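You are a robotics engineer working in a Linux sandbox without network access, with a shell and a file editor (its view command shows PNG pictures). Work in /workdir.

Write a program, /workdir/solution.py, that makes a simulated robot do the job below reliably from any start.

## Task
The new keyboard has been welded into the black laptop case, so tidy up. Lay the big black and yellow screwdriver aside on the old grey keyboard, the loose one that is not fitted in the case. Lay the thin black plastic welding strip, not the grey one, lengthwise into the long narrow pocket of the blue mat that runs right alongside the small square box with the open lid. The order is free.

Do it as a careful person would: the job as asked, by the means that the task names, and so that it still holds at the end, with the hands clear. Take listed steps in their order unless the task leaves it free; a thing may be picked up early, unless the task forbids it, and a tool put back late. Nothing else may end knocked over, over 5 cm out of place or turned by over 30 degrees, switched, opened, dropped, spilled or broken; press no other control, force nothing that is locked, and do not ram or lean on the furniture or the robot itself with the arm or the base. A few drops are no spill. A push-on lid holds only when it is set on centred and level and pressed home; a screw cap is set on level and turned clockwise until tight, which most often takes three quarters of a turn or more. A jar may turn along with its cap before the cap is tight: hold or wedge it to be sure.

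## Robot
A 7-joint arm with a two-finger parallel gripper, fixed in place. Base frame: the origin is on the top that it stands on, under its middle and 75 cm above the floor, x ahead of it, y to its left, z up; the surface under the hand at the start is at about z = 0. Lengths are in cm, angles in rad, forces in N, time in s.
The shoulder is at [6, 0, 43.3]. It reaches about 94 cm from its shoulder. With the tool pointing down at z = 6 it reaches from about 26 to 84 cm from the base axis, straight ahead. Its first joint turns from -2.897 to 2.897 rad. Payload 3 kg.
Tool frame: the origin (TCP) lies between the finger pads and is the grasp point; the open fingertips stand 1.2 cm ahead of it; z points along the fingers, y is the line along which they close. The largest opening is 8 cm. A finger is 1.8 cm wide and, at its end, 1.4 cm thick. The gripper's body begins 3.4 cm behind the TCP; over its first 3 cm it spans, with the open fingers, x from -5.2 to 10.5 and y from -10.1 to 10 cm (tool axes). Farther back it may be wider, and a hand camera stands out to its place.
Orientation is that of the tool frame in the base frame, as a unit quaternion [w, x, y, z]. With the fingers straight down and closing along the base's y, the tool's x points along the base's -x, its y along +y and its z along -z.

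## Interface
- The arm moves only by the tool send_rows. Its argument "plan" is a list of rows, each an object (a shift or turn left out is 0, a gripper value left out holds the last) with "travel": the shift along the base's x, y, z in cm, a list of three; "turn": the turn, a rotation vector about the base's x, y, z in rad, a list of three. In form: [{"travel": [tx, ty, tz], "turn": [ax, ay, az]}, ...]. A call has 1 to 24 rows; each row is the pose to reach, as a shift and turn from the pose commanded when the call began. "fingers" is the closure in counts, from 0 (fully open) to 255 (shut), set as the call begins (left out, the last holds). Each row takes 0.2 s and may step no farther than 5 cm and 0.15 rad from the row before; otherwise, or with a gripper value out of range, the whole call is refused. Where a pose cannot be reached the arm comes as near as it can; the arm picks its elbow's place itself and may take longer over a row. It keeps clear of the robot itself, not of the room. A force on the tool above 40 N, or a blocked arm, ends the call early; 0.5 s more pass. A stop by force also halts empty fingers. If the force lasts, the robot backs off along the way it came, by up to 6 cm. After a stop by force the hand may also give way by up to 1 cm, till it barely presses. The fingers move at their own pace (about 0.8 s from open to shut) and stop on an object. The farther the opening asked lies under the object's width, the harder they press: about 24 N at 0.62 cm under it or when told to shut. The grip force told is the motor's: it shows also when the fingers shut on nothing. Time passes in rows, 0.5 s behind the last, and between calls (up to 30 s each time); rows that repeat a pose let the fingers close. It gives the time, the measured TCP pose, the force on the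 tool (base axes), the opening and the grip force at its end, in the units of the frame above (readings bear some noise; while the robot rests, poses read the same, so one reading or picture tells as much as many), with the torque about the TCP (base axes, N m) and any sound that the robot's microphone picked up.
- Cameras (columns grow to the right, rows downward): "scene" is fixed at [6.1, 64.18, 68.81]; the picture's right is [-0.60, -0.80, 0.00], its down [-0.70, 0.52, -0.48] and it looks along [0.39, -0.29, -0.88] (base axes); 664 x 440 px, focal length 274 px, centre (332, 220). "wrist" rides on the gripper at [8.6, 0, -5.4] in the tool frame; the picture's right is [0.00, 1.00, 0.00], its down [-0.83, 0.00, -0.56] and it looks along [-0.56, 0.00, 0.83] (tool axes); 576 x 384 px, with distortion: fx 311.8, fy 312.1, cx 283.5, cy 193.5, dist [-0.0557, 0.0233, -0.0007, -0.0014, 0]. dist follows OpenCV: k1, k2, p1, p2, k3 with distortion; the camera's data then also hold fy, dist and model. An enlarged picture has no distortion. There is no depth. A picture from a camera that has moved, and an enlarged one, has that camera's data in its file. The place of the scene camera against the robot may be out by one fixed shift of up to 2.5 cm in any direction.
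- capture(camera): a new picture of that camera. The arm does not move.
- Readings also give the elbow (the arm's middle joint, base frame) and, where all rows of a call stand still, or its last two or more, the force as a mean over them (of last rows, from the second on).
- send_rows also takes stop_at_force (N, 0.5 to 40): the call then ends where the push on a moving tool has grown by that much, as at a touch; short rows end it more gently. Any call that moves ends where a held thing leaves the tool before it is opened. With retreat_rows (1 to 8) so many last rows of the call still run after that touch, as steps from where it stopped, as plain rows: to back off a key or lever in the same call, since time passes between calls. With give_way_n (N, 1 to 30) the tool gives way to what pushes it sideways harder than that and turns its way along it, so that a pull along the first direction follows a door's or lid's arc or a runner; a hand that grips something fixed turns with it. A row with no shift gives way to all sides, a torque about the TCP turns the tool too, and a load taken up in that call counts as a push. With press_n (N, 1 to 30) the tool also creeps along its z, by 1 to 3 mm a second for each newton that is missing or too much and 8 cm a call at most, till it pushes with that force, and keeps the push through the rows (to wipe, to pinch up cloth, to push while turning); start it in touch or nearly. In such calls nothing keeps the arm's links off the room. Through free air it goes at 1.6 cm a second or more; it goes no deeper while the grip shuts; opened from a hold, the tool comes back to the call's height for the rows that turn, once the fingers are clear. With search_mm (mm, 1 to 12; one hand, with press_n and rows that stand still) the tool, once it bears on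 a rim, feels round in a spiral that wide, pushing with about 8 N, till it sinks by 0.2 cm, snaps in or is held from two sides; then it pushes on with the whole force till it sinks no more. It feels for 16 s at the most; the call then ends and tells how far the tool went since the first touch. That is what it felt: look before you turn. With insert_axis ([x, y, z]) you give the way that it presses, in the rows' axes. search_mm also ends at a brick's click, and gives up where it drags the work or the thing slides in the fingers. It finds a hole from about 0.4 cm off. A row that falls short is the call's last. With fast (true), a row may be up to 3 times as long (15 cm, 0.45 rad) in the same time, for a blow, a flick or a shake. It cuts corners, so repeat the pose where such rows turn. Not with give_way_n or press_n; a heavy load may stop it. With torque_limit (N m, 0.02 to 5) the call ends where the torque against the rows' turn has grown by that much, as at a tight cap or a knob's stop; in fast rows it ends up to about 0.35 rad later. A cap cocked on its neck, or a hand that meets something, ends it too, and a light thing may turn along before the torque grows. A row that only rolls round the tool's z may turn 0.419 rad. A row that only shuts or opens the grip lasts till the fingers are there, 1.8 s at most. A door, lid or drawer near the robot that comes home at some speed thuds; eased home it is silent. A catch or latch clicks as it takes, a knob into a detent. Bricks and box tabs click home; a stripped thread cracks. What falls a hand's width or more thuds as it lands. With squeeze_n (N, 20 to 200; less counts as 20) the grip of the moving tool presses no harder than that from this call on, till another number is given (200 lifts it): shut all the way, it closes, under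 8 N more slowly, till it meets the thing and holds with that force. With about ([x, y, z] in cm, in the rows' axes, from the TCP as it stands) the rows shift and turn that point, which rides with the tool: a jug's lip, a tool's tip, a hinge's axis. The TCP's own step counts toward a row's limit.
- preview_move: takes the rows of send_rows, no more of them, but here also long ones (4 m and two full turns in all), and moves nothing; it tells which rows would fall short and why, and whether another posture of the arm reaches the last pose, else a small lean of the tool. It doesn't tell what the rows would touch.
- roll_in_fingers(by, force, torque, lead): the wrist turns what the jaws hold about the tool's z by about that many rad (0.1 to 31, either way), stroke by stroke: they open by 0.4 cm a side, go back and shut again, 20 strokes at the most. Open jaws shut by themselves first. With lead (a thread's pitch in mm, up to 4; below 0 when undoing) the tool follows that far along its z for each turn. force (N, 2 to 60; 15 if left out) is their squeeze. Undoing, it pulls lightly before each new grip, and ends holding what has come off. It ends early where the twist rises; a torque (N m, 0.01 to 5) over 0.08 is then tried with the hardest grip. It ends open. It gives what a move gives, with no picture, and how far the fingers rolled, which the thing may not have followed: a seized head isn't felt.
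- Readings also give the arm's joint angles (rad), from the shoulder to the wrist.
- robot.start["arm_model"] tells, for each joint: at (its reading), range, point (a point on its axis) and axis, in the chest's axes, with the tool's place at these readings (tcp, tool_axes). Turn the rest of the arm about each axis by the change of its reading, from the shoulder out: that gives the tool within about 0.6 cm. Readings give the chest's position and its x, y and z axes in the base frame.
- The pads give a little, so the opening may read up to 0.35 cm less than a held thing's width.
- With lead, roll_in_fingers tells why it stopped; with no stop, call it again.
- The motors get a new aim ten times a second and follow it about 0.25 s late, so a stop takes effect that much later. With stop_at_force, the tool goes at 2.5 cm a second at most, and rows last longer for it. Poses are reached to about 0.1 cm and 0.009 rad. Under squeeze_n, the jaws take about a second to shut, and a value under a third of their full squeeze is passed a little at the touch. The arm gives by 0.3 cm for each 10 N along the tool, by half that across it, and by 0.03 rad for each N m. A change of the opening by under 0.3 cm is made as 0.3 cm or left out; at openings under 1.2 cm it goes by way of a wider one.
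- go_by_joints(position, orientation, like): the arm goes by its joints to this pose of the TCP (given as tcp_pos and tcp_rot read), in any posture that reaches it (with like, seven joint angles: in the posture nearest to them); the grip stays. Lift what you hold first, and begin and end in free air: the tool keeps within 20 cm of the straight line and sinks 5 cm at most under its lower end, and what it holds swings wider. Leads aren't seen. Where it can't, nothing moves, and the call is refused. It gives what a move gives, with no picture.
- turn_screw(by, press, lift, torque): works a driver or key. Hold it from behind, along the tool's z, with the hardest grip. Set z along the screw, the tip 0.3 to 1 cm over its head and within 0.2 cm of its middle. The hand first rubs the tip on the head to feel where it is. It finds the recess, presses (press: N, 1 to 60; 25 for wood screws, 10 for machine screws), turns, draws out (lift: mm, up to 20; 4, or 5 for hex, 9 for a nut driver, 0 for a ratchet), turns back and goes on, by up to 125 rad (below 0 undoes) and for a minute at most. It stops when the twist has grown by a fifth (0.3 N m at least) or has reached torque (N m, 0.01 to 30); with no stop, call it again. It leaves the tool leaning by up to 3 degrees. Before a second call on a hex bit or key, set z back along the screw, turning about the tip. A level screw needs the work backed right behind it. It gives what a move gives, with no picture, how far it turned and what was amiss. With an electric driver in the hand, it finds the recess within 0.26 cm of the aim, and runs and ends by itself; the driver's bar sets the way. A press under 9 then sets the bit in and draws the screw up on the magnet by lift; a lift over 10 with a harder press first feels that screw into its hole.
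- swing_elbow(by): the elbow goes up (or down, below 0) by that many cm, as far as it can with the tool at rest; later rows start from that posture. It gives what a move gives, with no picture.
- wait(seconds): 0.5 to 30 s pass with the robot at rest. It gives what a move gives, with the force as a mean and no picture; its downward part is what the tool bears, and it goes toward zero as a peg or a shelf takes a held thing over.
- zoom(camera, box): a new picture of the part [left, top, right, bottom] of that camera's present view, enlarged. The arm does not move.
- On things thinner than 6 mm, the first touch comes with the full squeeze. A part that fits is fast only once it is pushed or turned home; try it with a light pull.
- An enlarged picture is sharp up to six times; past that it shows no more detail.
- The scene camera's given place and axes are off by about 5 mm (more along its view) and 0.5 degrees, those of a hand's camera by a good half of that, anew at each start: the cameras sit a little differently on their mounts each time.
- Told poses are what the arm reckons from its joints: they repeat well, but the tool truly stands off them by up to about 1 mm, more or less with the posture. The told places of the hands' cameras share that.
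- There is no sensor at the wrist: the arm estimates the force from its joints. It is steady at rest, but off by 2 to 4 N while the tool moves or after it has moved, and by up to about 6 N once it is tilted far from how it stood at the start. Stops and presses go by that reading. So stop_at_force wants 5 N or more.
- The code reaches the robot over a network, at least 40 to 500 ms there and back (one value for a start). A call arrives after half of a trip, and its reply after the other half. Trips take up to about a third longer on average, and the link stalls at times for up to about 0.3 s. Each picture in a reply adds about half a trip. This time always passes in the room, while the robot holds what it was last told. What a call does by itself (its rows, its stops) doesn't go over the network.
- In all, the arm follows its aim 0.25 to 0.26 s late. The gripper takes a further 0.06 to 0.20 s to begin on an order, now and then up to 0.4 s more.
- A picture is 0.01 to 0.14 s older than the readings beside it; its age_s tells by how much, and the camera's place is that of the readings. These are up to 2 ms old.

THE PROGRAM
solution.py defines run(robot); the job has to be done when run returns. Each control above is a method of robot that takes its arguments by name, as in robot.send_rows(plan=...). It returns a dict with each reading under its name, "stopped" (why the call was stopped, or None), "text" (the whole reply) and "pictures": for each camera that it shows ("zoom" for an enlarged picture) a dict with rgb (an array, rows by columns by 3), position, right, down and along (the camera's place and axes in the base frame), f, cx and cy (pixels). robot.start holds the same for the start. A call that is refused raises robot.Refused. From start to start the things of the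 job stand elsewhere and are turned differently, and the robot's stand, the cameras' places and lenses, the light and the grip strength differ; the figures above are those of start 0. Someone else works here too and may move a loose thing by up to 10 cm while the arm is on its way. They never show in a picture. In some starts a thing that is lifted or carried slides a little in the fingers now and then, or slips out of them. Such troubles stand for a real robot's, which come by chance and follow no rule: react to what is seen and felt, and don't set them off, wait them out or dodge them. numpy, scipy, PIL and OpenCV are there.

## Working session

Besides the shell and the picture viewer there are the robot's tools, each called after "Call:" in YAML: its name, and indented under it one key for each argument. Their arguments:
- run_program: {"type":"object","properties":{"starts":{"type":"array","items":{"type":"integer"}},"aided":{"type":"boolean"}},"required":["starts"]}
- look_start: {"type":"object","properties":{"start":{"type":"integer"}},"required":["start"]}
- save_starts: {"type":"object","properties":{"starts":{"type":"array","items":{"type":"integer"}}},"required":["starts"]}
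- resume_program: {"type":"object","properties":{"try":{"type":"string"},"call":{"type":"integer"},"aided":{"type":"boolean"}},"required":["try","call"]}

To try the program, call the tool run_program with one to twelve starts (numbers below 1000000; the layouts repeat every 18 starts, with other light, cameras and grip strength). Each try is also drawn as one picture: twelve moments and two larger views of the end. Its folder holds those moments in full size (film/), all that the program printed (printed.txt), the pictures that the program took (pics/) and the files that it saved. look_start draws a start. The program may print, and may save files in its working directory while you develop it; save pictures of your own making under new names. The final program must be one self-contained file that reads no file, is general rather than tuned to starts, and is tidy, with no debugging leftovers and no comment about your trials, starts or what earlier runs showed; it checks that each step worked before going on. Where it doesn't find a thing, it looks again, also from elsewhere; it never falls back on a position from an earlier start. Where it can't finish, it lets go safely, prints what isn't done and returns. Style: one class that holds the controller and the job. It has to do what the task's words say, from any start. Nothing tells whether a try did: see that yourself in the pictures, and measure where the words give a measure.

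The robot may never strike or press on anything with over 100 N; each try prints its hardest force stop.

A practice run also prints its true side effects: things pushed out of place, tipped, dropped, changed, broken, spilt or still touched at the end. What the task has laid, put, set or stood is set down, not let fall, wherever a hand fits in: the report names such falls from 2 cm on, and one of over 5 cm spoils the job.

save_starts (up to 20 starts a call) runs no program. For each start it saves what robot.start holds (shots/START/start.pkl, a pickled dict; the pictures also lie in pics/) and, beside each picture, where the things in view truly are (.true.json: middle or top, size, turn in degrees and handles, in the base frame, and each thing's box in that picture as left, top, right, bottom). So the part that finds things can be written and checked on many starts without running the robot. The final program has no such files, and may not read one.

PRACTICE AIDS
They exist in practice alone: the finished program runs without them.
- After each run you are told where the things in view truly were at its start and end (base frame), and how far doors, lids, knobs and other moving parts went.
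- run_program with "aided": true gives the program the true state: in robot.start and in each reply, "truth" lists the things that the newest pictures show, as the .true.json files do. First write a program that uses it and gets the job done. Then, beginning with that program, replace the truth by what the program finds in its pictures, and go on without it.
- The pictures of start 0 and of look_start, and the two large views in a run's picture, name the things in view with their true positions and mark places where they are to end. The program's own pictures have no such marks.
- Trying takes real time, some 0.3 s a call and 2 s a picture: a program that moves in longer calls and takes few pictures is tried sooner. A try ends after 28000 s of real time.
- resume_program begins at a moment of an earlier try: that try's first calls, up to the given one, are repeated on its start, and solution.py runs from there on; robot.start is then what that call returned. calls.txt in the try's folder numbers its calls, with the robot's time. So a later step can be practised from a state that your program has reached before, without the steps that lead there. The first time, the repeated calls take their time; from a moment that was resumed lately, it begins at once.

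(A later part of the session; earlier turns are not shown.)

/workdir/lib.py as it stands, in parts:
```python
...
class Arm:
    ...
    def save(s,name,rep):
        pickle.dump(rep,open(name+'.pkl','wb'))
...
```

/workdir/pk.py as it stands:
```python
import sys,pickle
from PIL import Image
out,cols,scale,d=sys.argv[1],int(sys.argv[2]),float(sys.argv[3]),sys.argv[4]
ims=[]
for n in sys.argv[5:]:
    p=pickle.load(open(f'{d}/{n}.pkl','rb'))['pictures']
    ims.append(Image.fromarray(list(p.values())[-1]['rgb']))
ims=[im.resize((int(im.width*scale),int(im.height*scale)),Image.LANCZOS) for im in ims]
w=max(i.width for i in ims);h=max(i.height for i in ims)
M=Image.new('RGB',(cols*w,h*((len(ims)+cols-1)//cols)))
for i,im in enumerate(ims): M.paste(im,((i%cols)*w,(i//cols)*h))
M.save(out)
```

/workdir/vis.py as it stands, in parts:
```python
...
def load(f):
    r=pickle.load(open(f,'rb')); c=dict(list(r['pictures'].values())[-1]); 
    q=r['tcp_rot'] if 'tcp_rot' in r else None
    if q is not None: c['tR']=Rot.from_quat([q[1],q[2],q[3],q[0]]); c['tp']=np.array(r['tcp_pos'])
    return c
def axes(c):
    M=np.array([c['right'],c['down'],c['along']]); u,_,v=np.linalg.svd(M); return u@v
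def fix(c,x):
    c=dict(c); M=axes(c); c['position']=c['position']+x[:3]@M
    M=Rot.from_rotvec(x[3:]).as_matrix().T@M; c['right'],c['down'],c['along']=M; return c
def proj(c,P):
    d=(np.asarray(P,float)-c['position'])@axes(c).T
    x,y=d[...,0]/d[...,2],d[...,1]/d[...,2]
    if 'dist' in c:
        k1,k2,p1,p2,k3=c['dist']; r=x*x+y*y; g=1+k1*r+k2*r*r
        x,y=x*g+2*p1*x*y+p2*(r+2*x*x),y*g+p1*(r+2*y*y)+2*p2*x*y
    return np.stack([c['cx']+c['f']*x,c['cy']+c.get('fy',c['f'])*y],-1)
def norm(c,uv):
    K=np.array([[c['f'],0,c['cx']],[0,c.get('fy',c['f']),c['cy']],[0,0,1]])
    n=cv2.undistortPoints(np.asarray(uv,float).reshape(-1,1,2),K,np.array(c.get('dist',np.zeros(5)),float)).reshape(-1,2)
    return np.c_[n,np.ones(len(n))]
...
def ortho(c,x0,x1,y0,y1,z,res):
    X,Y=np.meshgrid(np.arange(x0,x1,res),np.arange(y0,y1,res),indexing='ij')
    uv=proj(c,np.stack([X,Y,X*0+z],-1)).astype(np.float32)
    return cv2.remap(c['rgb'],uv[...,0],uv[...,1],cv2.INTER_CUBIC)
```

Call:
run_program:
  starts: [1,2,3,4,5,10]
  aided: true

```text
start 1: the program ran to its end; ended at 67 s after 53 calls; force stops 0; side effects: none; picture: runs/009_start1/film.png
truly, at the start (base frame, cm): big flat screwdriver middle [53.7, 4.0, 2.0], turned -115.0 degrees; old laptop keyboard middle [28.7, 40.2, 0.3], turned 170.0 degrees; black plastic strip middle [37.8, 3.2, 0.7], turned 74.0 degrees; long mat pocket top [36.7, -2.7, 0.2], turned 90.0 degrees; keyboard flat lead end middle [48.0, 18.6, 3.3], turned to -0.0 degrees (shut -25.0, open 150.0); new laptop keyboard middle [49.8, 5.7, 0.6], turned 90.0 degrees; laptop top case middle [52.9, 6.0, 0.6], turned 90.0 degrees; silicone repair mat middle [44.3, 6.7, 0.4], turned 90.0 degrees; keyboard flat lead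 middle [53.3, 20.4, 2.8], turned to -0.1 degrees (shut -25.0, open 150.0); steel pry tool middle [39.6, 9.4, 0.4], turned 88.0 degrees; tweezers arm middle [33.0, 14.6, 1.1], turned to -0.0 degrees (shut 0.0, open 3.0); steel tweezers middle [33.0, 15.1, 0.6], turned 86.0 degrees; grey plastic strip middle [31.8, 4.2, 0.6], turned 83.0 degrees; second parts box lid middle [32.0, -6.6, 0.9], turned to -0.0 degrees (shut 0.0, open 186.0); small screwdriver middle [28.9, 19.5, 1.7], turned -96.0 degrees; pliers middle [55.1, 32.3, 0.8], turned 2.0 degrees
truly, at the end (base frame, cm): big flat screwdriver middle [54.9, 4.5, 2.0], turned -119.0 degrees; old laptop keyboard middle [20.4, 39.9, 0.3], turned 170.0 degrees; black plastic strip middle [37.1, -2.9, 0.3], turned 90.0 degrees; long mat pocket top [36.7, -2.7, 0.2], turned 90.0 degrees; silicone repair mat middle [44.3, 6.7, 0.4], turned 90.0 degrees; grey plastic strip middle [31.8, 4.2, 0.6], turned 83.0 degrees; plastic chip middle [35.5, 8.4, 0.3], turned 98.0 degrees; steel pry tool middle [39.6, 9.4, 0.4], turned 88.0 degrees; second parts box lid middle [32.0, -6.6, 0.9], turned to -0.0 degrees (shut 0.0, open 186.0); new laptop keyboard middle [49.8, 5.7, 0.6], turned 90.0 degrees; first parts box lid middle [32.0, -11.1, 0.9], turned to -0.0 degrees (shut 0.0, open 186.0); third parts box lid middle [25.0, -2.5, 0.5], turned to 185.8 degrees (shut 0.0, open 186.0); tweezers arm middle [33.0, 14.6, 1.1], turned to -0.0 degrees (shut 0.0, open 3.0); steel tweezers middle [33.0, 15.1, 0.6], turned 86.0 degrees; laptop top case middle [53.0, 6.0, 0.6], turned 90.0 degrees; keyboard flat lead end middle [48.0, 18.6, 3.2], turned to -0.1 degrees (shut -25.0, open 150.0)
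truly, parts that move: keyboard flat lead end turns from -25 (shut) to 150 (open) degrees: -0 at the start, -0.1 to -0 on the way, -0.1 at the end; keyboard flat lead turns from -25 (shut) to 150 (open) degrees: -0.1 at the start, -0.5 to -0.1 on the way, -0.5 at the end; tweezers arm turns from 0 (shut) to 3 (open) degrees: -0 at the start, -0 to -0 on the way, -0 at the end; second parts box lid turns from 0 (shut) to 186 (open) degrees: -0 at the start, -0 to -0 on the way, -0 at the end; first parts box lid turns from 0 (shut) to 186 (open) degrees: -0 at the start, -0 to -0 on the way, -0 at the end; thermometer switch turns from -12 (shut) to 12 (open) degrees: -12 at the start, -12 to -12 on the way, -12 at the end; third parts box lid turns from 0 (shut) to 186 (open) degrees: 185.8 at the start, 185.8 to 185.8 on the way, 185.8 at the end
STOP 19.7 stopped in row 5: the held thing left the tool; the commanded pose is now the measured one
sd_lift 19.7 big flat screwdriver [54.9, 4.5, 2.0] -119.0 41 w 0.0
sd_low 25.2 old laptop keyboard [23.8, 40.1, 0.3] 171.0 0 w 0.0
kb_end 35.2 old laptop keyboard [20.4, 39.9, 0.3] 170.0 0 w 8.01
touch [38.06  3.74  1.79]
w 1.65
s_lift 53.5 black plastic strip [38.0, 3.0, 1.6] 74.0 1 w 1.65
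s_over 56.6 black plastic strip [37.1, -2.8, 1.7] 90.0 0 w 1.65
s_down 59.3 black plastic strip [37.1, -2.9, 1.0] 90.0 1 w 1.65
end 66.3 black plastic strip [37.1, -2.9, 0.3] 90.0 0 w 8.01

start 2: the program ran to its end; ended at 66 s after 52 calls; force stops 1, the hardest at 40 N; side effects: none; picture: runs/009_start2/film.png
truly, at the start (base frame, cm): big flat screwdriver middle [53.7, 9.0, 2.0], turned -115.0 degrees; old laptop keyboard middle [43.5, 49.1, 0.3], turned -178.0 degrees; black plastic strip middle [37.8, 8.2, 0.7], turned 74.0 degrees; long mat pocket top [36.7, 2.3, 0.2], turned 90.0 degrees; small screwdriver middle [28.9, 24.5, 1.7], turned -96.0 degrees; magnifying glass middle [20.0, 22.0, 0.9], turned 95.0 degrees; tweezers arm middle [33.0, 19.6, 1.1], turned to -0.0 degrees (shut 0.0, open 3.0); steel tweezers middle [33.0, 20.1, 0.6], turned 86.0 degrees; keyboard flat lead end middle [48.0, 23.6, 3.3], turned to -0.0 degrees (shut -25.0, open 150.0); steel pry tool middle [39.6, 14.4, 0.4], turned 88.0 degrees; sponge middle [30.0, 61.0, 1.6]; grey plastic strip middle [31.8, 9.2, 0.6], turned 83.0 degrees; keyboard flat lead middle [53.3, 25.4, 2.8], turned to -0.1 degrees (shut -25.0, open 150.0); pliers middle [55.1, 37.3, 0.8], turned 2.0 degrees; silicone repair mat middle [44.3, 11.7, 0.4], turned 90.0 degrees; insulating tape middle [20.0, 63.0, 1.0], turned 90.0 degrees
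truly, at the end (base frame, cm): big flat screwdriver middle [43.4, 49.5, 1.7], turned -177.0 degrees; old laptop keyboard middle [43.6, 49.2, 0.3], turned -178.0 degrees; black plastic strip middle [37.0, 2.3, 0.3], turned 90.0 degrees; long mat pocket top [36.7, 2.3, 0.2], turned 90.0 degrees; silicone repair mat middle [44.3, 11.7, 0.4], turned 90.0 degrees; grey plastic strip middle [31.8, 9.2, 0.6], turned 83.0 degrees; plastic chip middle [35.5, 13.4, 0.3], turned 98.0 degrees; steel pry tool middle [39.6, 14.4, 0.4], turned 88.0 degrees; second parts box lid middle [32.0, -1.6, 0.9], turned to -0.0 degrees (shut 0.0, open 186.0); new laptop keyboard middle [49.8, 10.7, 0.6], turned 90.0 degrees; first parts box lid middle [32.0, -6.1, 0.9], turned to -0.0 degrees (shut 0.0, open 186.0); third parts box lid middle [25.0, 2.5, 0.5], turned to 185.8 degrees (shut 0.0, open 186.0); tweezers arm middle [33.0, 19.6, 1.1], turned to -0.0 degrees (shut 0.0, open 3.0); steel tweezers middle [33.0, 20.1, 0.6], turned 86.0 degrees; laptop top case middle [52.9, 11.0, 0.6], turned 90.0 degrees; keyboard flat lead end middle [48.0, 23.6, 3.2], turned to -0.1 degrees (shut -25.0, open 150.0)
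truly, parts that move: tweezers arm turns from 0 (shut) to 3 (open) degrees: -0 at the start, -0 to -0 on the way, -0 at the end; keyboard flat lead end turns from -25 (shut) to 150 (open) degrees: -0 at the start, -0.1 to -0 on the way, -0.1 at the end; keyboard flat lead turns from -25 (shut) to 150 (open) degrees: -0.1 at the start, -0.2 to -0.1 on the way, -0.2 at the end; second parts box lid turns from 0 (shut) to 186 (open) degrees: -0 at the start, -0 to -0 on the way, -0 at the end; first parts box lid turns from 0 (shut) to 186 (open) degrees: -0 at the start, -0 to -0 on the way, -0 at the end; thermometer switch turns from -12 (shut) to 12 (open) degrees: -12 at the start, -12 to -12 on the way, -12 at the end; third parts box lid turns from 0 (shut) to 186 (open) degrees: 185.7 at the start, 185.7 to 185.8 on the way, 185.8 at the end
sd_lift 22.3 big flat screwdriver [53.6, 9.0, 12.1] -115.0 19 w 2.92
sd_over 25.7 big flat screwdriver [43.5, 49.1, 21.3] -178.0 19 w 2.92
sd_low 27.7 big flat screwdriver [43.5, 49.1, 4.4] -178.0 19 w 2.92
kb_end 37.1 big flat screwdriver [43.4, 49.5, 1.7] -177.0 36 w 8.0
touch [38.09  8.65  1.79]
STOP 50.6 stopped in row 1: the force on the tool passed its limit at 40 N (the readings are from after the stop); the commanded pose is now the measured one
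w 1.66
s_lift 53.1 black plastic strip [38.0, 8.2, 1.7] 74.0 1 w 1.66
s_over 56.2 black plastic strip [37.0, 2.2, 1.7] 90.0 1 w 1.66
s_down 59.0 black plastic strip [37.0, 2.3, 0.9] 90.0 1 w 1.66
end 65.9 black plastic strip [37.0, 2.3, 0.3] 90.0 0 w 8.0

start 3: the program ran to its end; ended at 72 s after 53 calls; force stops 0; side effects: none; picture: runs/009_start3/film.png
truly, at the start (base frame, cm): big flat screwdriver middle [53.7, 4.0, 2.0], turned -115.0 degrees; old laptop keyboard middle [21.5, 39.7, 0.3], turned -176.0 degrees; black plastic strip middle [37.8, 3.2, 0.7], turned 74.0 degrees; long mat pocket top [36.7, -2.7, 0.2], turned 90.0 degrees; laptop top case middle [52.9, 6.0, 0.6], turned 90.0 degrees; new laptop keyboard middle [49.8, 5.7, 0.6], turned 90.0 degrees; keyboard flat lead end middle [48.0, 18.6, 3.3], turned to -0.0 degrees (shut -25.0, open 150.0); keyboard flat lead middle [53.3, 20.4, 2.8], turned to -0.1 degrees (shut -25.0, open 150.0); silicone repair mat middle [44.3, 6.7, 0.4], turned 90.0 degrees; steel pry tool middle [39.6, 9.4, 0.4], turned 88.0 degrees; grey plastic strip middle [31.8, 4.2, 0.6], turned 83.0 degrees; tweezers arm middle [33.0, 14.6, 1.1], turned to -0.0 degrees (shut 0.0, open 3.0); green soldering iron middle [53.9, -20.0, 1.4], turned 108.0 degrees; pliers middle [55.1, 32.3, 0.8], turned 2.0 degrees; second parts box lid middle [32.0, -6.6, 0.9], turned to -0.0 degrees (shut 0.0, open 186.0); first parts box lid middle [32.0, -11.1, 0.9], turned to -0.0 degrees (shut 0.0, open 186.0)
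truly, at the end (base frame, cm): big flat screwdriver middle [21.6, 39.3, 1.7], turned -177.0 degrees; old laptop keyboard middle [21.6, 39.7, 0.3], turned -176.0 degrees; black plastic strip middle [37.0, -2.7, 0.3], turned 90.0 degrees; long mat pocket top [36.7, -2.7, 0.2], turned 90.0 degrees; silicone repair mat middle [44.3, 6.7, 0.4], turned 90.0 degrees; grey plastic strip middle [31.8, 4.2, 0.6], turned 83.0 degrees; plastic chip middle [35.5, 8.4, 0.3], turned 98.0 degrees; steel pry tool middle [39.6, 9.4, 0.4], turned 88.0 degrees; second parts box lid middle [32.0, -6.6, 0.9], turned to -0.0 degrees (shut 0.0, open 186.0); new laptop keyboard middle [49.8, 5.7, 0.6], turned 90.0 degrees; first parts box lid middle [32.0, -11.1, 0.9], turned to -0.0 degrees (shut 0.0, open 186.0); third parts box lid middle [25.0, -2.5, 0.5], turned to 185.8 degrees (shut 0.0, open 186.0); tweezers arm middle [33.0, 14.6, 1.1], turned to -0.0 degrees (shut 0.0, open 3.0); steel tweezers middle [33.0, 15.1, 0.6], turned 86.0 degrees; laptop top case middle [53.0, 6.0, 0.6], turned 90.0 degrees; keyboard flat lead end middle [48.0, 18.6, 3.2], turned to -0.1 degrees (shut -25.0, open 150.0)
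truly, parts that move: keyboard flat lead end turns from -25 (shut) to 150 (open) degrees: -0 at the start, -0.1 to -0 on the way, -0.1 at the end; keyboard flat lead turns from -25 (shut) to 150 (open) degrees: -0.1 at the start, -0.3 to -0.1 on the way, -0.3 at the end; tweezers arm turns from 0 (shut) to 3 (open) degrees: -0 at the start, -0 to -0 on the way, -0 at the end; second parts box lid turns from 0 (shut) to 186 (open) degrees: -0 at the start, -0 to -0 on the way, -0 at the end; first parts box lid turns from 0 (shut) to 186 (open) degrees: -0 at the start, -0 to -0 on the way, -0 at the end; thermometer switch turns from -12 (shut) to 12 (open) degrees: -12 at the start, -12 to -12 on the way, -12 at the end; third parts box lid turns from 0 (shut) to 186 (open) degrees: 185.8 at the start, 185.8 to 185.8 on the way, 185.8 at the end
sd_lift 22.1 big flat screwdriver [53.7, 4.0, 11.9] -115.0 17 w 2.9
sd_over 26.2 big flat screwdriver [21.5, 39.6, 21.4] -176.0 17 w 2.9
sd_low 28.5 big flat screwdriver [21.6, 39.6, 4.4] -176.0 17 w 2.9
kb_end 38.5 big flat screwdriver [21.6, 39.3, 1.7] -177.0 4 w 8.0
touch [38.12  3.66  1.83]
w 1.65
s_lift 57.5 black plastic strip [38.0, 3.2, 1.6] 74.0 0 w 1.65
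s_over 60.7 black plastic strip [37.0, -2.7, 1.6] 90.0 0 w 1.65
s_down 63.5 black plastic strip [37.0, -2.7, 0.9] 90.0 0 w 1.65
end 71.3 black plastic strip [37.0, -2.7, 0.3] 90.0 0 w 7.95

start 4: the program ran to its end; ended at 76 s after 53 calls; force stops 1, the hardest at 40 N; side effects: none; picture: runs/009_start4/film.png
truly, at the start (base frame, cm): big flat screwdriver middle [53.7, 9.0, 2.0], turned -115.0 degrees; old laptop keyboard middle [47.0, 48.0, 0.3], turned 176.0 degrees; black plastic strip middle [37.8, 8.1, 0.7], turned 74.0 degrees; long mat pocket top [36.7, 2.3, 0.2], turned 90.0 degrees; sponge middle [30.0, 61.0, 1.6]; small screwdriver middle [28.9, 24.5, 1.7], turned -96.0 degrees; tip thermometer middle [44.0, 63.0, 1.6], turned 90.0 degrees; pliers middle [55.1, 37.2, 0.8], turned 2.0 degrees; keyboard flat lead end middle [48.0, 23.5, 3.3], turned to -0.0 degrees (shut -25.0, open 150.0); insulating tape middle [20.0, 63.0, 1.0], turned 90.0 degrees; magnifying glass middle [20.0, 22.0, 0.9], turned 95.0 degrees; thermometer switch middle [48.8, 65.3, 3.1], turned to -12.0 degrees (shut -12.0, open 12.0); tweezers arm middle [33.0, 19.6, 1.1], turned to -0.0 degrees (shut 0.0, open 3.0); steel tweezers middle [33.0, 20.1, 0.6], turned 86.0 degrees; keyboard flat lead middle [53.3, 25.3, 2.8], turned to -0.1 degrees (shut -25.0, open 150.0); steel pry tool middle [39.6, 14.4, 0.4], turned 88.0 degrees
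truly, at the end (base frame, cm): big flat screwdriver middle [47.3, 47.6, 1.7], turned 175.0 degrees; old laptop keyboard middle [47.1, 48.1, 0.3], turned 176.0 degrees; black plastic strip middle [37.0, 2.4, 0.3], turned 90.0 degrees; long mat pocket top [36.7, 2.3, 0.2], turned 90.0 degrees; silicone repair mat middle [44.3, 11.7, 0.4], turned 90.0 degrees; grey plastic strip middle [31.8, 9.2, 0.6], turned 83.0 degrees; plastic chip middle [35.5, 13.4, 0.3], turned 98.0 degrees; steel pry tool middle [39.6, 14.4, 0.4], turned 88.0 degrees; second parts box lid middle [32.0, -1.6, 0.9], turned to -0.0 degrees (shut 0.0, open 186.0); new laptop keyboard middle [49.8, 10.7, 0.6], turned 90.0 degrees; first parts box lid middle [32.0, -6.1, 0.9], turned to -0.0 degrees (shut 0.0, open 186.0); third parts box lid middle [25.0, 2.5, 0.5], turned to 185.8 degrees (shut 0.0, open 186.0); tweezers arm middle [33.0, 19.6, 1.1], turned to -0.0 degrees (shut 0.0, open 3.0); steel tweezers middle [33.0, 20.1, 0.6], turned 86.0 degrees; laptop top case middle [52.9, 11.0, 0.6], turned 90.0 degrees; keyboard flat lead end middle [48.0, 23.5, 3.2], turned to -0.1 degrees (shut -25.0, open 150.0)
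truly, parts that move: keyboard flat lead end turns from -25 (shut) to 150 (open) degrees: -0 at the start, -0.1 to -0 on the way, -0.1 at the end; thermometer switch turns from -12 (shut) to 12 (open) degrees: -12 at the start, -12 to -12 on the way, -12 at the end; tweezers arm turns from 0 (shut) to 3 (open) degrees: -0 at the start, -0 to -0 on the way, -0 at the end; keyboard flat lead turns from -25 (shut) to 150 (open) degrees: -0.1 at the start, -0.3 to -0.1 on the way, -0.3 at the end; second parts box lid turns from 0 (shut) to 186 (open) degrees: -0 at the start, -0 to -0 on the way, -0 at the end; first parts box lid turns from 0 (shut) to 186 (open) degrees: -0 at the start, -0 to -0 on the way, -0 at the end; third parts box lid turns from 0 (shut) to 186 (open) degrees: 185.8 at the start, 185.8 to 185.8 on the way, 185.8 at the end
sd_lift 22.6 big flat screwdriver [53.7, 9.0, 12.0] -114.0 18 w 2.93
sd_over 26.6 big flat screwdriver [47.4, 48.1, 21.2] 176.0 18 w 2.75
sd_low 29.0 big flat screwdriver [47.3, 48.0, 4.3] 176.0 18 w 2.75
kb_end 39.6 big flat screwdriver [47.3, 47.6, 1.7] 175.0 4 w 7.95
touch [38.09  8.58  1.87]
STOP 57.2 stopped in row 1: the force on the tool passed its limit at 40 N (the readings are from after the stop); the commanded pose is now the measured one
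w 1.66
s_lift 60.2 black plastic strip [38.0, 8.1, 1.7] 74.0 2 w 1.66
s_over 63.6 black plastic strip [37.0, 2.4, 1.7] 90.0 2 w 1.66
s_down 67.1 black plastic strip [37.0, 2.4, 1.0] 90.0 2 w 1.66
end 75.1 black plastic strip [37.0, 2.4, 0.3] 90.0 0 w 8.0

start 5: the program ran to its end; ended at 84 s after 53 calls; force stops 0; side effects: tweezers tipped; tweezers was pushed out of place; picture: runs/009_start5/film.png
truly, at the start (base frame, cm): big flat screwdriver middle [53.7, 9.0, 2.0], turned -115.0 degrees; old laptop keyboard middle [25.0, 46.3, 0.3], turned 13.0 degrees; black plastic strip middle [37.8, 8.1, 0.7], turned 74.0 degrees; long mat pocket top [36.7, 2.3, 0.2], turned 90.0 degrees; green soldering iron middle [53.9, -15.0, 1.4], turned 108.0 degrees; new laptop keyboard middle [49.8, 10.7, 0.6], turned 90.0 degrees; laptop top case middle [52.9, 11.0, 0.6], turned 90.0 degrees; steel bracket middle [41.5, -14.2, 0.1], turned 90.0 degrees; silicone repair mat middle [44.3, 11.7, 0.4], turned 90.0 degrees; second parts box lid middle [32.0, -1.6, 0.9], turned to -0.0 degrees (shut 0.0, open 186.0); first parts box lid middle [32.0, -6.1, 0.9], turned to -0.0 degrees (shut 0.0, open 186.0); steel pry tool middle [39.6, 14.4, 0.4], turned 88.0 degrees; grey plastic strip middle [31.8, 9.1, 0.6], turned 83.0 degrees; keyboard flat lead end middle [48.0, 23.5, 3.3], turned to -0.0 degrees (shut -25.0, open 150.0); third parts box lid middle [25.0, 2.5, 0.5], turned to 185.6 degrees (shut 0.0, open 186.0); soldering iron stand middle [27.0, -16.1, 4.7], turned 63.0 degrees
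truly, at the end (base frame, cm): big flat screwdriver middle [24.9, 46.7, 1.7], turned -166.0 degrees; old laptop keyboard middle [25.0, 46.3, 0.3], turned 13.0 degrees; black plastic strip middle [35.6, 11.5, 0.8], turned 68.0 degrees; long mat pocket top [34.4, 2.7, 0.2], turned 87.0 degrees; silicone repair mat middle [42.4, 11.8, 0.4], turned 87.0 degrees; steel pry tool middle [37.9, 14.6, 0.4], turned 85.0 degrees; new laptop keyboard middle [48.3, 10.4, 0.6], turned 88.0 degrees; plastic chip middle [33.6, 13.8, 0.3], turned 86.0 degrees; grey plastic strip middle [29.6, 9.8, 0.6], turned 82.0 degrees; second parts box lid middle [29.4, -0.9, 0.9], turned to -0.0 degrees (shut 0.0, open 186.0); laptop top case middle [51.4, 10.6, 0.6], turned 88.0 degrees; first parts box lid middle [29.2, -5.4, 0.9], turned to -0.0 degrees (shut 0.0, open 186.0); steel tweezers middle [31.2, 21.0, 1.1], turned 81.0 degrees; third parts box lid middle [22.7, 3.6, 0.5], turned to 185.8 degrees (shut 0.0, open 186.0); tweezers arm middle [30.7, 20.6, 1.1], turned to -0.0 degrees (shut 0.0, open 3.0); keyboard flat lead end middle [46.9, 23.4, 2.8], turned to -0.3 degrees (shut -25.0, open 150.0)
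truly, parts that move: second parts box lid turns from 0 (shut) to 186 (open) degrees: -0 at the start, -0 to -0 on the way, -0 at the end; first parts box lid turns from 0 (shut) to 186 (open) degrees: -0 at the start, -0 to -0 on the way, -0 at the end; keyboard flat lead end turns from -25 (shut) to 150 (open) degrees: -0 at the start, -0.3 to -0 on the way, -0.3 at the end; third parts box lid turns from 0 (shut) to 186 (open) degrees: 185.6 at the start, 185.6 to 185.8 on the way, 185.8 at the end; keyboard flat lead turns from -25 (shut) to 150 (open) degrees: -0.1 at the start, -0.3 to -0.1 on the way, -0.3 at the end; tweezers arm turns from 0 (shut) to 3 (open) degrees: -0 at the start, -0 to -0 on the way, -0 at the end; thermometer switch turns from -12 (shut) to 12 (open) degrees: -12 at the start, -12 to -12 on the way, -12 at the end
sd_lift 23.7 big flat screwdriver [53.7, 8.9, 12.0] -115.0 18 w 2.95
sd_over 28.1 big flat screwdriver [25.0, 46.3, 21.5] -166.0 18 w 2.95
sd_low 30.7 big flat screwdriver [24.9, 46.3, 4.4] -167.0 18 w 2.95
kb_end 40.9 big flat screwdriver [24.9, 46.7, 1.7] -166.0 36 w 7.95
s_hover 53.9 black plastic strip [37.5, 11.1, 0.7] 73.0 0 w 2.26
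touch [38.07  8.61  2.06]
w 0.0
end 83.5 black plastic strip [35.6, 11.5, 0.8] 68.0 3 w 7.96
end 83.5 long mat pocket [34.4, 2.7, 0.2] 87.0 None w 7.96
end 83.5 silicone repair mat [42.4, 11.8, 0.4] 87.0 0 w 7.96
end 83.5 steel pry tool [37.9, 14.6, 0.4] 85.0 0 w 7.96
end 83.5 new laptop keyboard [48.3, 10.4, 0.6] 88.0 0 w 7.96
end 83.5 plastic chip [33.6, 13.8, 0.3] 86.0 0 w 7.96
end 83.5 grey plastic strip [29.6, 9.8, 0.6] 82.0 4 w 7.96
end 83.5 second parts box lid [29.4, -0.9, 0.9] None None w 7.96
end 83.5 laptop top case [51.4, 10.6, 0.6] 88.0 0 w 7.96
end 83.5 first parts box lid [29.2, -5.4, 0.9] None None w 7.96
end 83.5 steel tweezers [31.2, 21.0, 1.1] 81.0 89 w 7.96
end 83.5 third parts box lid [22.7, 3.6, 0.5] None None w 7.96
end 83.5 tweezers arm [30.7, 20.6, 1.1] None None w 7.96
end 83.5 keyboard flat lead end [46.9, 23.4, 2.8] None None w 7.96

start 10: the program ran to its end; ended at 83 s after 52 calls; force stops 0; side effects: none; picture: runs/009_start10/film.png
truly, at the start (base frame, cm): big flat screwdriver middle [53.7, 9.0, 2.0], turned -115.0 degrees; old laptop keyboard middle [55.6, 50.3, 0.3], turned -178.0 degrees; black plastic strip middle [37.8, 8.1, 0.7], turned 74.0 degrees; long mat pocket top [36.7, 2.3, 0.2], turned 90.0 degrees; sponge middle [30.0, 61.0, 1.6]; small screwdriver middle [28.9, 24.5, 1.7], turned -96.0 degrees; tip thermometer middle [44.0, 63.0, 1.6], turned 90.0 degrees; pliers middle [55.1, 37.2, 0.8], turned 2.0 degrees; keyboard flat lead end middle [48.0, 23.5, 3.3], turned to -0.0 degrees (shut -25.0, open 150.0); insulating tape middle [20.0, 63.0, 1.0], turned 90.0 degrees; magnifying glass middle [20.0, 22.0, 0.9], turned 95.0 degrees; tweezers arm middle [33.0, 19.6, 1.1], turned to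 -0.0 degrees (shut 0.0, open 3.0); thermometer switch middle [48.8, 65.3, 3.1], turned to -12.0 degrees (shut -12.0, open 12.0); steel tweezers middle [33.0, 20.1, 0.6], turned 86.0 degrees; keyboard flat lead middle [53.3, 25.3, 2.8], turned to -0.1 degrees (shut -25.0, open 150.0); steel pry tool middle [39.6, 14.4, 0.4], turned 88.0 degrees
truly, at the end (base frame, cm): black plastic strip middle [37.0, 2.3, 0.3], turned 90.0 degrees; long mat pocket top [36.7, 2.3, 0.2], turned 90.0 degrees; silicone repair mat middle [44.3, 11.7, 0.4], turned 90.0 degrees; grey plastic strip middle [31.8, 9.2, 0.6], turned 83.0 degrees; plastic chip middle [35.6, 13.4, 0.3], turned 98.0 degrees; steel pry tool middle [39.6, 14.4, 0.4], turned 88.0 degrees; second parts box lid middle [32.0, -1.6, 0.9], turned to -0.0 degrees (shut 0.0, open 186.0); new laptop keyboard middle [49.9, 10.7, 0.6], turned 90.0 degrees; first parts box lid middle [32.0, -6.1, 0.9], turned to -0.0 degrees (shut 0.0, open 186.0); third parts box lid middle [25.0, 2.5, 0.5], turned to 185.8 degrees (shut 0.0, open 186.0); tweezers arm middle [33.0, 19.6, 1.1], turned to -0.0 degrees (shut 0.0, open 3.0); steel tweezers middle [33.0, 20.1, 0.6], turned 86.0 degrees; laptop top case middle [53.0, 11.0, 0.6], turned 90.0 degrees; keyboard flat lead end middle [48.0, 23.5, 3.2], turned to -0.2 degrees (shut -25.0, open 150.0); steel bracket middle [41.5, -14.2, 0.1], turned 90.0 degrees; small screwdriver middle [28.9, 24.5, 1.7], turned -96.0 degrees
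truly, parts that move: keyboard flat lead end turns from -25 (shut) to 150 (open) degrees: -0 at the start, -0.2 to -0 on the way, -0.2 at the end; tweezers arm turns from 0 (shut) to 3 (open) degrees: -0 at the start, -0 to -0 on the way, -0 at the end; thermometer switch turns from -12 (shut) to 12 (open) degrees: -12 at the start, -12 to -12 on the way, -12 at the end; keyboard flat lead turns from -25 (shut) to 150 (open) degrees: -0.1 at the start, -0.3 to -0.1 on the way, -0.3 at the end; second parts box lid turns from 0 (shut) to 186 (open) degrees: -0 at the start, -0 to -0 on the way, -0 at the end; first parts box lid turns from 0 (shut) to 186 (open) degrees: -0 at the start, -0 to -0 on the way, -0 at the end; third parts box lid turns from 0 (shut) to 186 (open) degrees: 185.8 at the start, 185.8 to 185.8 on the way, 185.8 at the end
OFF [58.6 53.  28.7] time_s: 6.3|tcp_pos: [56.69, 44.25, 29.05]|tcp_rot: [-0.281, -0.275, 0.916, -0.084]|contact_force: [0.2, 0.4, 0.2]|torque: [-0.09, -0.18, -0.03]|width: 7.99|gripper_force: 0.1|joint angles: [0.716, 1.185, -0.072, 0.51, 0.127, 2.042, 0.108]|elbow: [30.78, 20.79, 47.6]|out of reach, approached as far as the arm can: row 9 (row 9: the arm is stretched; short by 1.3 cm and 0.017 rad)|joints allow a turn about the tool's 
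sd_lift 25.3 big flat screwdriver [53.8, 9.0, 12.0] -115.0 17 w 2.9
sd_over 29.4 big flat screwdriver [55.7, 50.2, 21.4] -177.0 17 w 2.9
sd_low 32.9 big flat screwdriver [55.7, 50.3, 4.3] -178.0 17 w 2.9
OFF [58.6 53.  28.7] time_s: 43.2|tcp_pos: [59.27, 51.73, 23.04]|tcp_rot: [-0.141, -0.183, 0.971, -0.054]|contact_force: [0.1, 0.4, -1.2]|torque: [-0.08, 0.0, 0.13]|width: 7.99|gripper_force: 0.0|joint angles: [0.785, 1.262, -0.103, 0.515, 0.154, 1.667, 0.356]|elbow: [29.69, 22.41, 45.1]|out of reach, approached as far as the arm can: row 5 (row 5: the arm is stretched; short by 1.5 cm and 0.122 rad)|joints allow a turn about the tool's 
kb_end 43.2 big flat screwdriver [55.7, 49.9, 1.7] -179.0 4 w 7.99
touch [38.04  8.59  1.84]
w 1.66
s_lift 67.4 black plastic strip [38.0, 8.1, 1.6] 74.0 0 w 1.66
s_over 70.1 black plastic strip [37.0, 2.3, 1.6] 90.0 0 w 1.66
s_down 73.5 black plastic strip [37.0, 2.3, 0.9] 90.0 0 w 1.66
end 82.1 black plastic strip [37.0, 2.3, 0.3] 90.0 0 w 7.99
```

```bash
cd /workdir; tail -22 runs/009_start5/calls.txt | tr '\n' ';'; echo; sed -n 33,42p runs/009_start2/calls.txt | tr '\n' ';'; echo; sed -n 34,43p runs/009_start4/calls.txt | tr '\n' ';'; ls runs/009_start5/film; python3 pk.py pics/a.png 3 0.9 runs/009_start5 s_hi s_hover s_grip s_over s_down end; python3 pk.py pics/b.png 3 0.9 runs/009_start2 s_hover s_grip s_lift
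```

```text
32 50.3 s capture;33 51.8 s send_rows;34 52.8 s send_rows;35 53.9 s send_rows;36 54.3 s capture;37 56.7 s send_rows;38 57.8 s send_rows;39 59.2 s send_rows;40 60.3 s send_rows;41 60.7 s capture;42 62.5 s send_rows;43 62.9 s capture;44 65.1 s send_rows;45 66.2 s send_rows;46 66.6 s capture;47 70.4 s send_rows;48 70.8 s capture;49 76.9 s send_rows;50 78.3 s send_rows;51 80.0 s send_rows;52 83.5 s send_rows;53 83.9 s capture;
33 45.1 s send_rows;34 46.0 s send_rows;35 46.1 s capture;36 48.7 s send_rows;37 49.5 s send_rows;38 50.6 s send_rows;39 51.5 s send_rows;40 51.6 s capture;41 53.1 s send_rows;42 53.2 s capture;
34 50.7 s send_rows;35 51.7 s send_rows;36 52.0 s capture;37 54.9 s send_rows;38 55.8 s send_rows;39 57.2 s send_rows;40 58.2 s send_rows;41 58.5 s capture;42 60.2 s send_rows;43 60.5 s capture;00_0s.png
01_6s.png
02_18s.png
03_24s.png
04_31s.png
05_37s.png
06_50s.png
07_57s.png
08_63s.png
09_70s.png
10_83s.png
11_84s.png
```

View /workdir/pics/a.png

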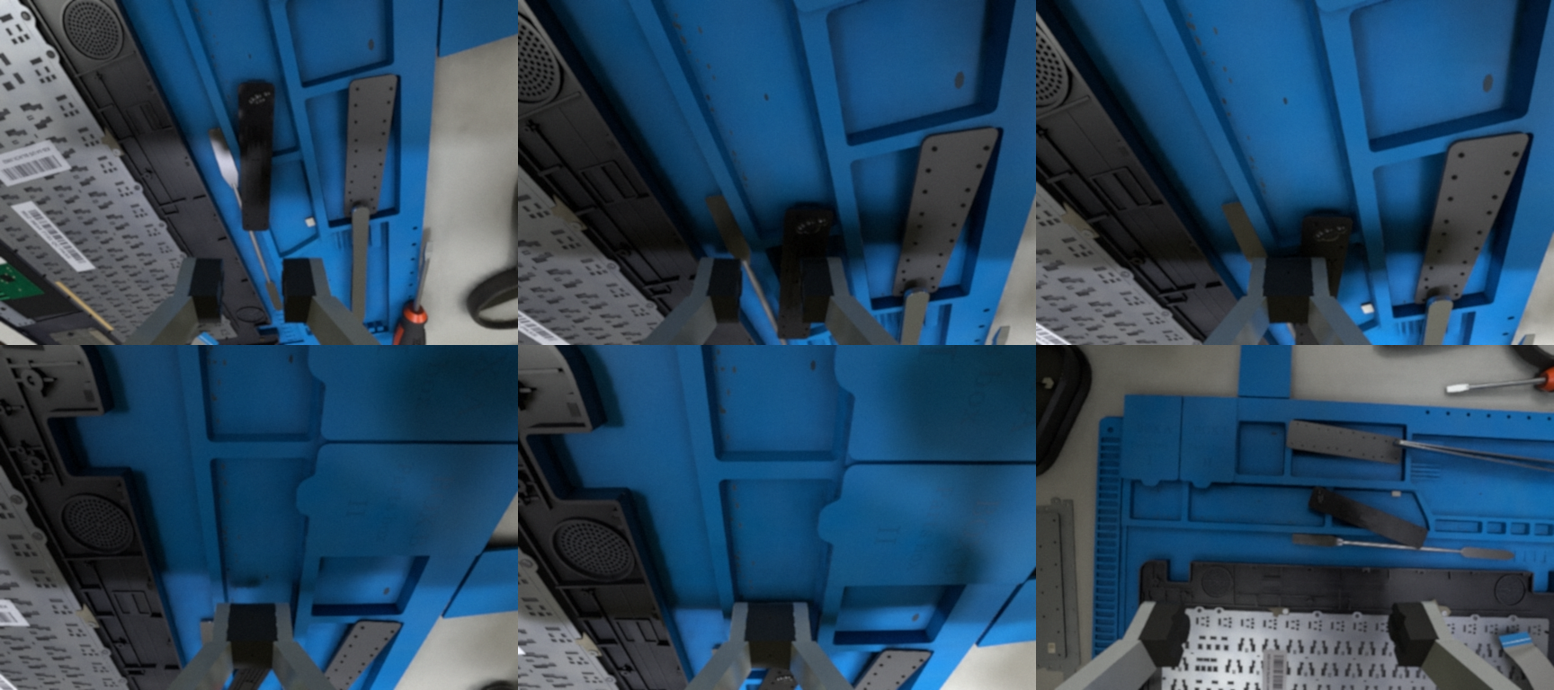

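View /workdir/pics/b.png

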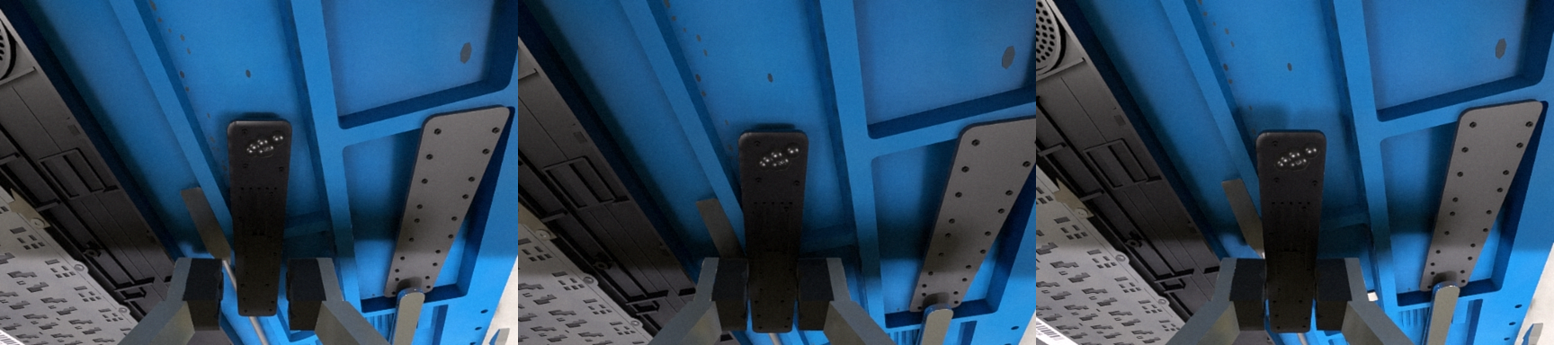

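```bash
cd /workdir; cat > cal2.py <<'E'
from vis import *
import sys,time
def feats(c,ctr):
    sift=cv2.SIFT_create(contrastThreshold=0.02)
    res=0.06;x0,y0=ctr[0]-18,ctr[1]-18
    o=ortho(c,x0,x0+36,y0,y0+36,0.7,res); k,d=sift.detectAndCompute(cv2.cvtColor(o,cv2.COLOR_RGB2GRAY),None)
    return np.array([[x0+p.pt[1]*res,y0+p.pt[0]*res,0.7] for p in k]),d
def calib(cs,ctr):
    F=[feats(c,ctr) for c in cs]; M=[]
    for i in range(len(cs)):
        for j in range(i):
            (P,d),(Q,e)=F[i],F[j]
            mask=(np.linalg.norm(P[:,None]-Q[None],axis=2)<1.2).astype(np.uint8)
            m=[a[0] for a in cv2.BFMatcher().knnMatch(d,e,2,mask=mask) if len(a)==2 and a[0].distance<0.6*a[1].distance and a[0].distance<250]
            if len(m)>5:
                M.append((i,j,norm(cs[i],proj(cs[i],P[[a.queryIdx for a in m]])),norm(cs[j],proj(cs[j],Q[[a.trainIdx for a in m]]))))
    def f(x):
        cc=[fix(c,x) for c in cs]; o=[]
        for i,j,a,b in M:
            n=np.cross(a@axes(cc[i]),b@axes(cc[j])); n/=np.linalg.norm(n,axis=1)[:,None]
            o.append(n@(cc[i]['position']-cc[j]['position'])/np.sqrt(len(a))*5)
        return np.concatenate(o+[x[:3]*0.1,x[3:]*5])
    r=least_squares(f,np.zeros(6),loss='soft_l1',f_scale=0.02)
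    return r.x,[len(m[2]) for m in M],np.median(abs(r.fun))
if __name__=='__main__':
  for s in (1,2,3,4,5,10):
    d=f'runs/009_start{s}/'
    st=load(d+'start.pkl'); M=axes(st)
    P=[42,2.3+3 if s not in(1,3) else 0.3]
    tip=np.array([0.9,0,1.2]); pc=(st['tp']+st['tR'].apply(tip)-st['position'])@M.T
    print(s,'mount',st['tR'].inv().apply(st['position']-st['tp']).round(2))
    for names in ('over close sd sd_hover s_hi s_hover','over close s_hi','close sd sd_hover'):
        cs=[load(d+n+'.pkl') for n in names.split()]
        x,n,res=calib(cs,P)
        c=fix(st,x); uv=proj(c,st['tp']+st['tR'].apply(tip))
        print('   ',x.round(3),uv.round(1),round(res,4),n if len(n)<4 else '')
        if len(cs)>4: np.save(f'cal_{s}.npy',x)
    c=load(d+'s_hover.pkl'); g=c['rgb'].astype(float).mean(2)
    row=g[300:310].mean(0); gr=np.gradient(row)
    l=200+np.argmin(gr[200:235]); r_=340+np.argmax(gr[340:380])
    col=np.gradient(np.r_[c['rgb'][270:300,225:245,2].astype(float).mean(1)+c['rgb'][270:300,330:350,2].astype(float).mean(1)])
    print('    seen mid',(l+r_)/2,'top',270+np.argmin(col),'uncal',proj(st,st['tp']+st['tR'].apply(tip)).round(1))
E
python3 cal2.py
```

```text
1 mount [ 8.75  0.1  -5.47]
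    [ 0.354 -0.288  0.092 -0.007  0.003 -0.006] [267.7 285.8] 0.0053 
    [ 0.272 -0.262 -0.162 -0.009  0.002 -0.004] [271.3 282. ] 0.0062 [135, 129, 151]
    [ 0.298 -0.224 -0.162 -0.006  0.001 -0.005] [270.6 281.8] 0.0037 [196, 70, 367]
    seen mid 270.0 top 293 uncal [280.4 278.5]
2 mount [ 8.52  0.09 -5.49]
    [-0.037  0.059  0.244 -0.001 -0.002  0.   ] [282.3 273.6] 0.0059 
    [-0.112  0.133  0.08  -0.    -0.    -0.004] [283.9 270.3] 0.0072 [128, 141, 156]
    [-0.178  0.185  0.127  0.001  0.001 -0.001] [285.7 269.2] 0.0042 [208, 53, 357]
    seen mid 282.5 top 287 uncal [280.5 273.8]
3 mount [ 8.56 -0.11 -5.45]
    [-0.203  0.155  0.051 -0.005  0.004 -0.002] [292.5 269.4] 0.0058 
    [-0.197  0.173  0.134 -0.003  0.006 -0.007] [291.5 270.1] 0.0071 [91, 126, 152]
    [-0.097  0.161  0.087 -0.004  0.001 -0.002] [290.2 270. ] 0.0042 [179, 67, 341]
    seen mid 285.5 top 281 uncal [287.5 275.5]
4 mount [ 8.56  0.09 -5.45]
    [-0.023 -0.234 -0.555 -0.001 -0.001  0.001] [281.7 278.2] 0.0076 
    [ 0.091 -0.352 -0.112 -0.     0.003 -0.006] [276.1 285.9] 0.0091 [100, 109, 129]
    [ 0.173 -0.36  -0.141 -0.    -0.001  0.002] [275.5 285.9] 0.0035 [172, 55, 339]
    seen mid 279.5 top 295 uncal [280.4 276. ]
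5 mount [ 8.68  0.1  -5.47]
    [ 0.157 -0.333 -0.52  -0.006 -0.004  0.005] [277.6 281.4] 0.0078 
    [ 0.279 -0.459 -0.142 -0.006 -0.002  0.002] [272.6 288.4] 0.0093 [43, 44, 102]
    [ 0.247 -0.372 -0.171 -0.005 -0.001  0.003] [273.4 286. ] 0.006 [78, 35, 184]
    seen mid 280.5 top 288 uncal [280.5 277.6]
10 mount [ 8.56  0.08 -5.47]
    [-0.567 -0.225 -0.264  0.001  0.002  0.003] [298.3 279.7] 0.0053 
    [-0.442 -0.308  0.021  0.001  0.002  0.001] [294.5 285. ] 0.0083 [125, 141, 133]
    [-0.329 -0.276  0.033  0.003 -0.001  0.004] [292.2 284.7] 0.0039 [188, 54, 348]
    seen mid 298.5 top 294 uncal [281.1 274.8]
```

```bash
cd /workdir; python3 pk.py pics/a.png 2 1.7 runs/004_start0 wl wm
```

```text
(no output)
```

View /workdir/pics/a.png

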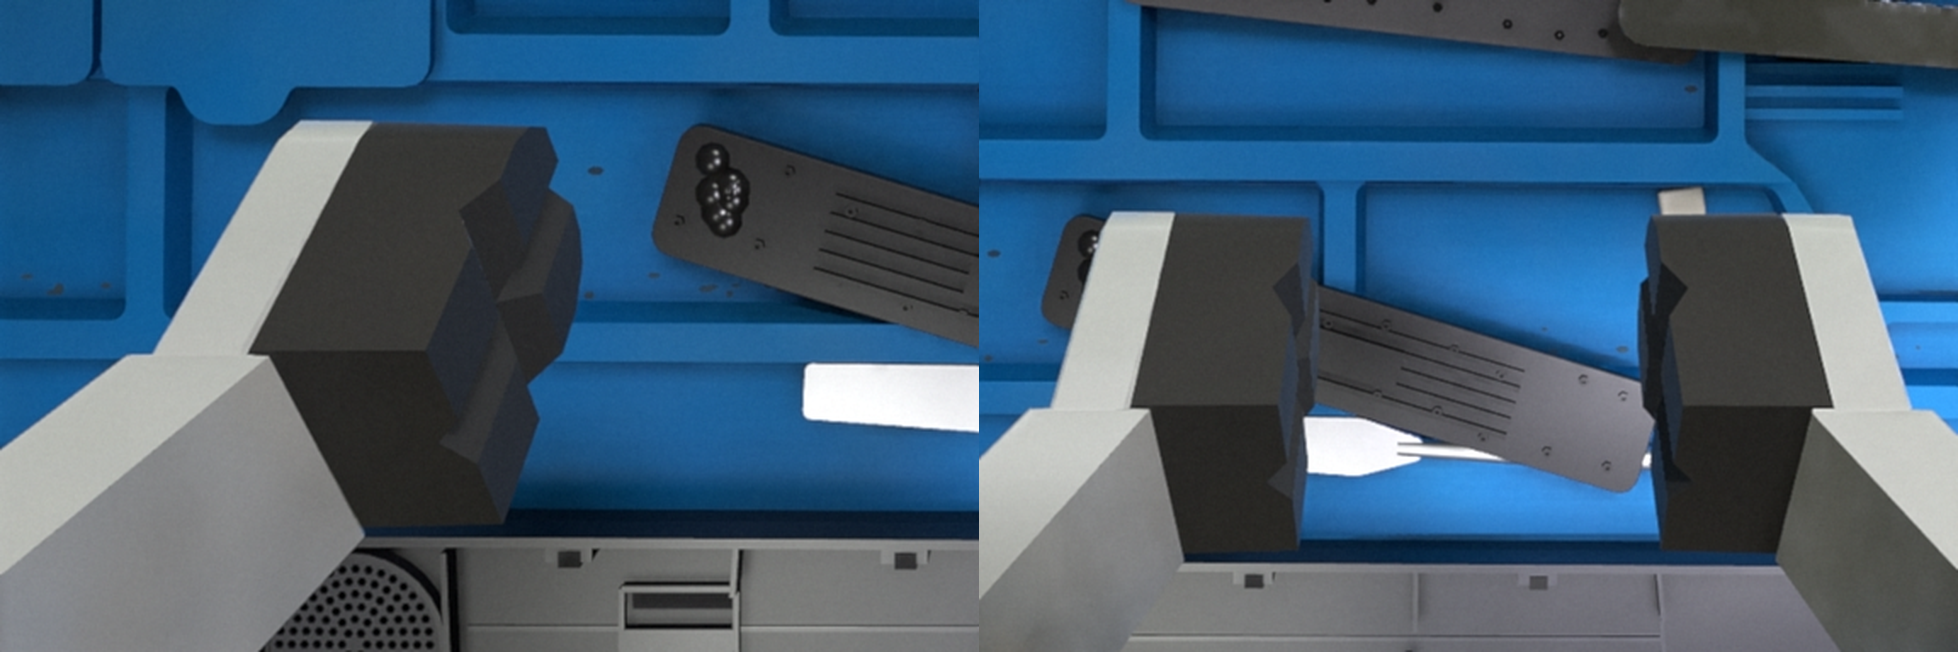

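```bash
cd /workdir; cat > t.py <<'E'
from vis import *
a=load('runs/004_start0/wl.pkl'); b=load('runs/004_start0/wm.pkl')
st=load('shots/0/start.pkl')
L={'A':((373,123),(1175,213),(1784,215)),'B':((250,352),(1133,406),(1831,407)),'C':((427,350),(1279,405),(1680,406)),'D':((503,523),(1299,550),(1661,551)),'E':((283,138),(1103,226),(1857,228)),'F':((153,354),(1052,409),(1906,410)),'G':((545,127),(1309,218),(1652,218)),'H':((460,211),(1274,289),(1688,288)),'I':((440,440),(1268,482),(1692,480))}
Mt=axes(st)@st['tR'].as_matrix(); pt=st['tR'].inv().apply(st['position']-st['tp']); print(Mt.round(4),pt)
cal=np.load('cal0.npy')
for k,(p,q,r) in L.items():
    n=[norm(a,[(np.array(p)+.5)/1.7-.5])[0],norm(b,[(np.array(q)-[979,0]+.5)/1.7-.5])[0],norm(b,[(np.array(r)-[979,0]+.5)/1.7-.5])[0]]
    z=(7.96-2.55)/2/(n[1][0]-n[0][0])
    Pl,Pr=n[1]*z,n[2]*z
    M=Rot.from_rotvec(cal[3:]).as_matrix().T@Mt; c=pt+cal[:3]@Mt
    print(k,round(z,3),(c+Pl@M).round(3),(c+Pr@M).round(3),'half',round((Pr[0]-Pl[0])/2-2.55/2,3), 'dv',round(n[0][1]-n[1][1],4))
E
python3 t.py
```

```text
[[-6.000e-04  1.000e+00 -8.000e-04]
 [-8.265e-01 -9.000e-04 -5.629e-01]
 [-5.629e-01  4.000e-04  8.265e-01]] [ 8.48006304  0.02303994 -5.49      ]
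A 9.664 [ 0.627 -2.149  0.981] [0.629 2.327 0.976] half 0.963 dv 0.0005
B 8.286 [ 0.719 -2.104 -0.617] [ 0.728  2.294 -0.617] half 0.924 dv -0.0001
C 8.335 [ 0.682 -1.191 -0.584] [ 0.686  1.351 -0.586] half -0.004 dv -0.0007
D 9.287 [-1.045 -1.182 -0.597] [-1.042  1.375 -0.599] half 0.003 dv -0.0005
E 9.572 [ 0.619 -2.652  0.867] [0.626 2.837 0.863] half 1.469 dv 0.0002
F 8.279 [ 0.708 -2.612 -0.632] [ 0.721  2.765 -0.632] half 1.413 dv -0.0011
G 9.942 [ 0.376 -1.197  1.146] [0.384 1.396 1.148] half 0.022 dv -0.0007
H 9.026 [ 0.706 -1.326  0.265] [0.722 1.516 0.271] half 0.146 dv -0.0011
I 8.786 [-0.16  -1.327 -0.607] [-0.14   1.506 -0.597] half 0.141 dv -0.0018
```

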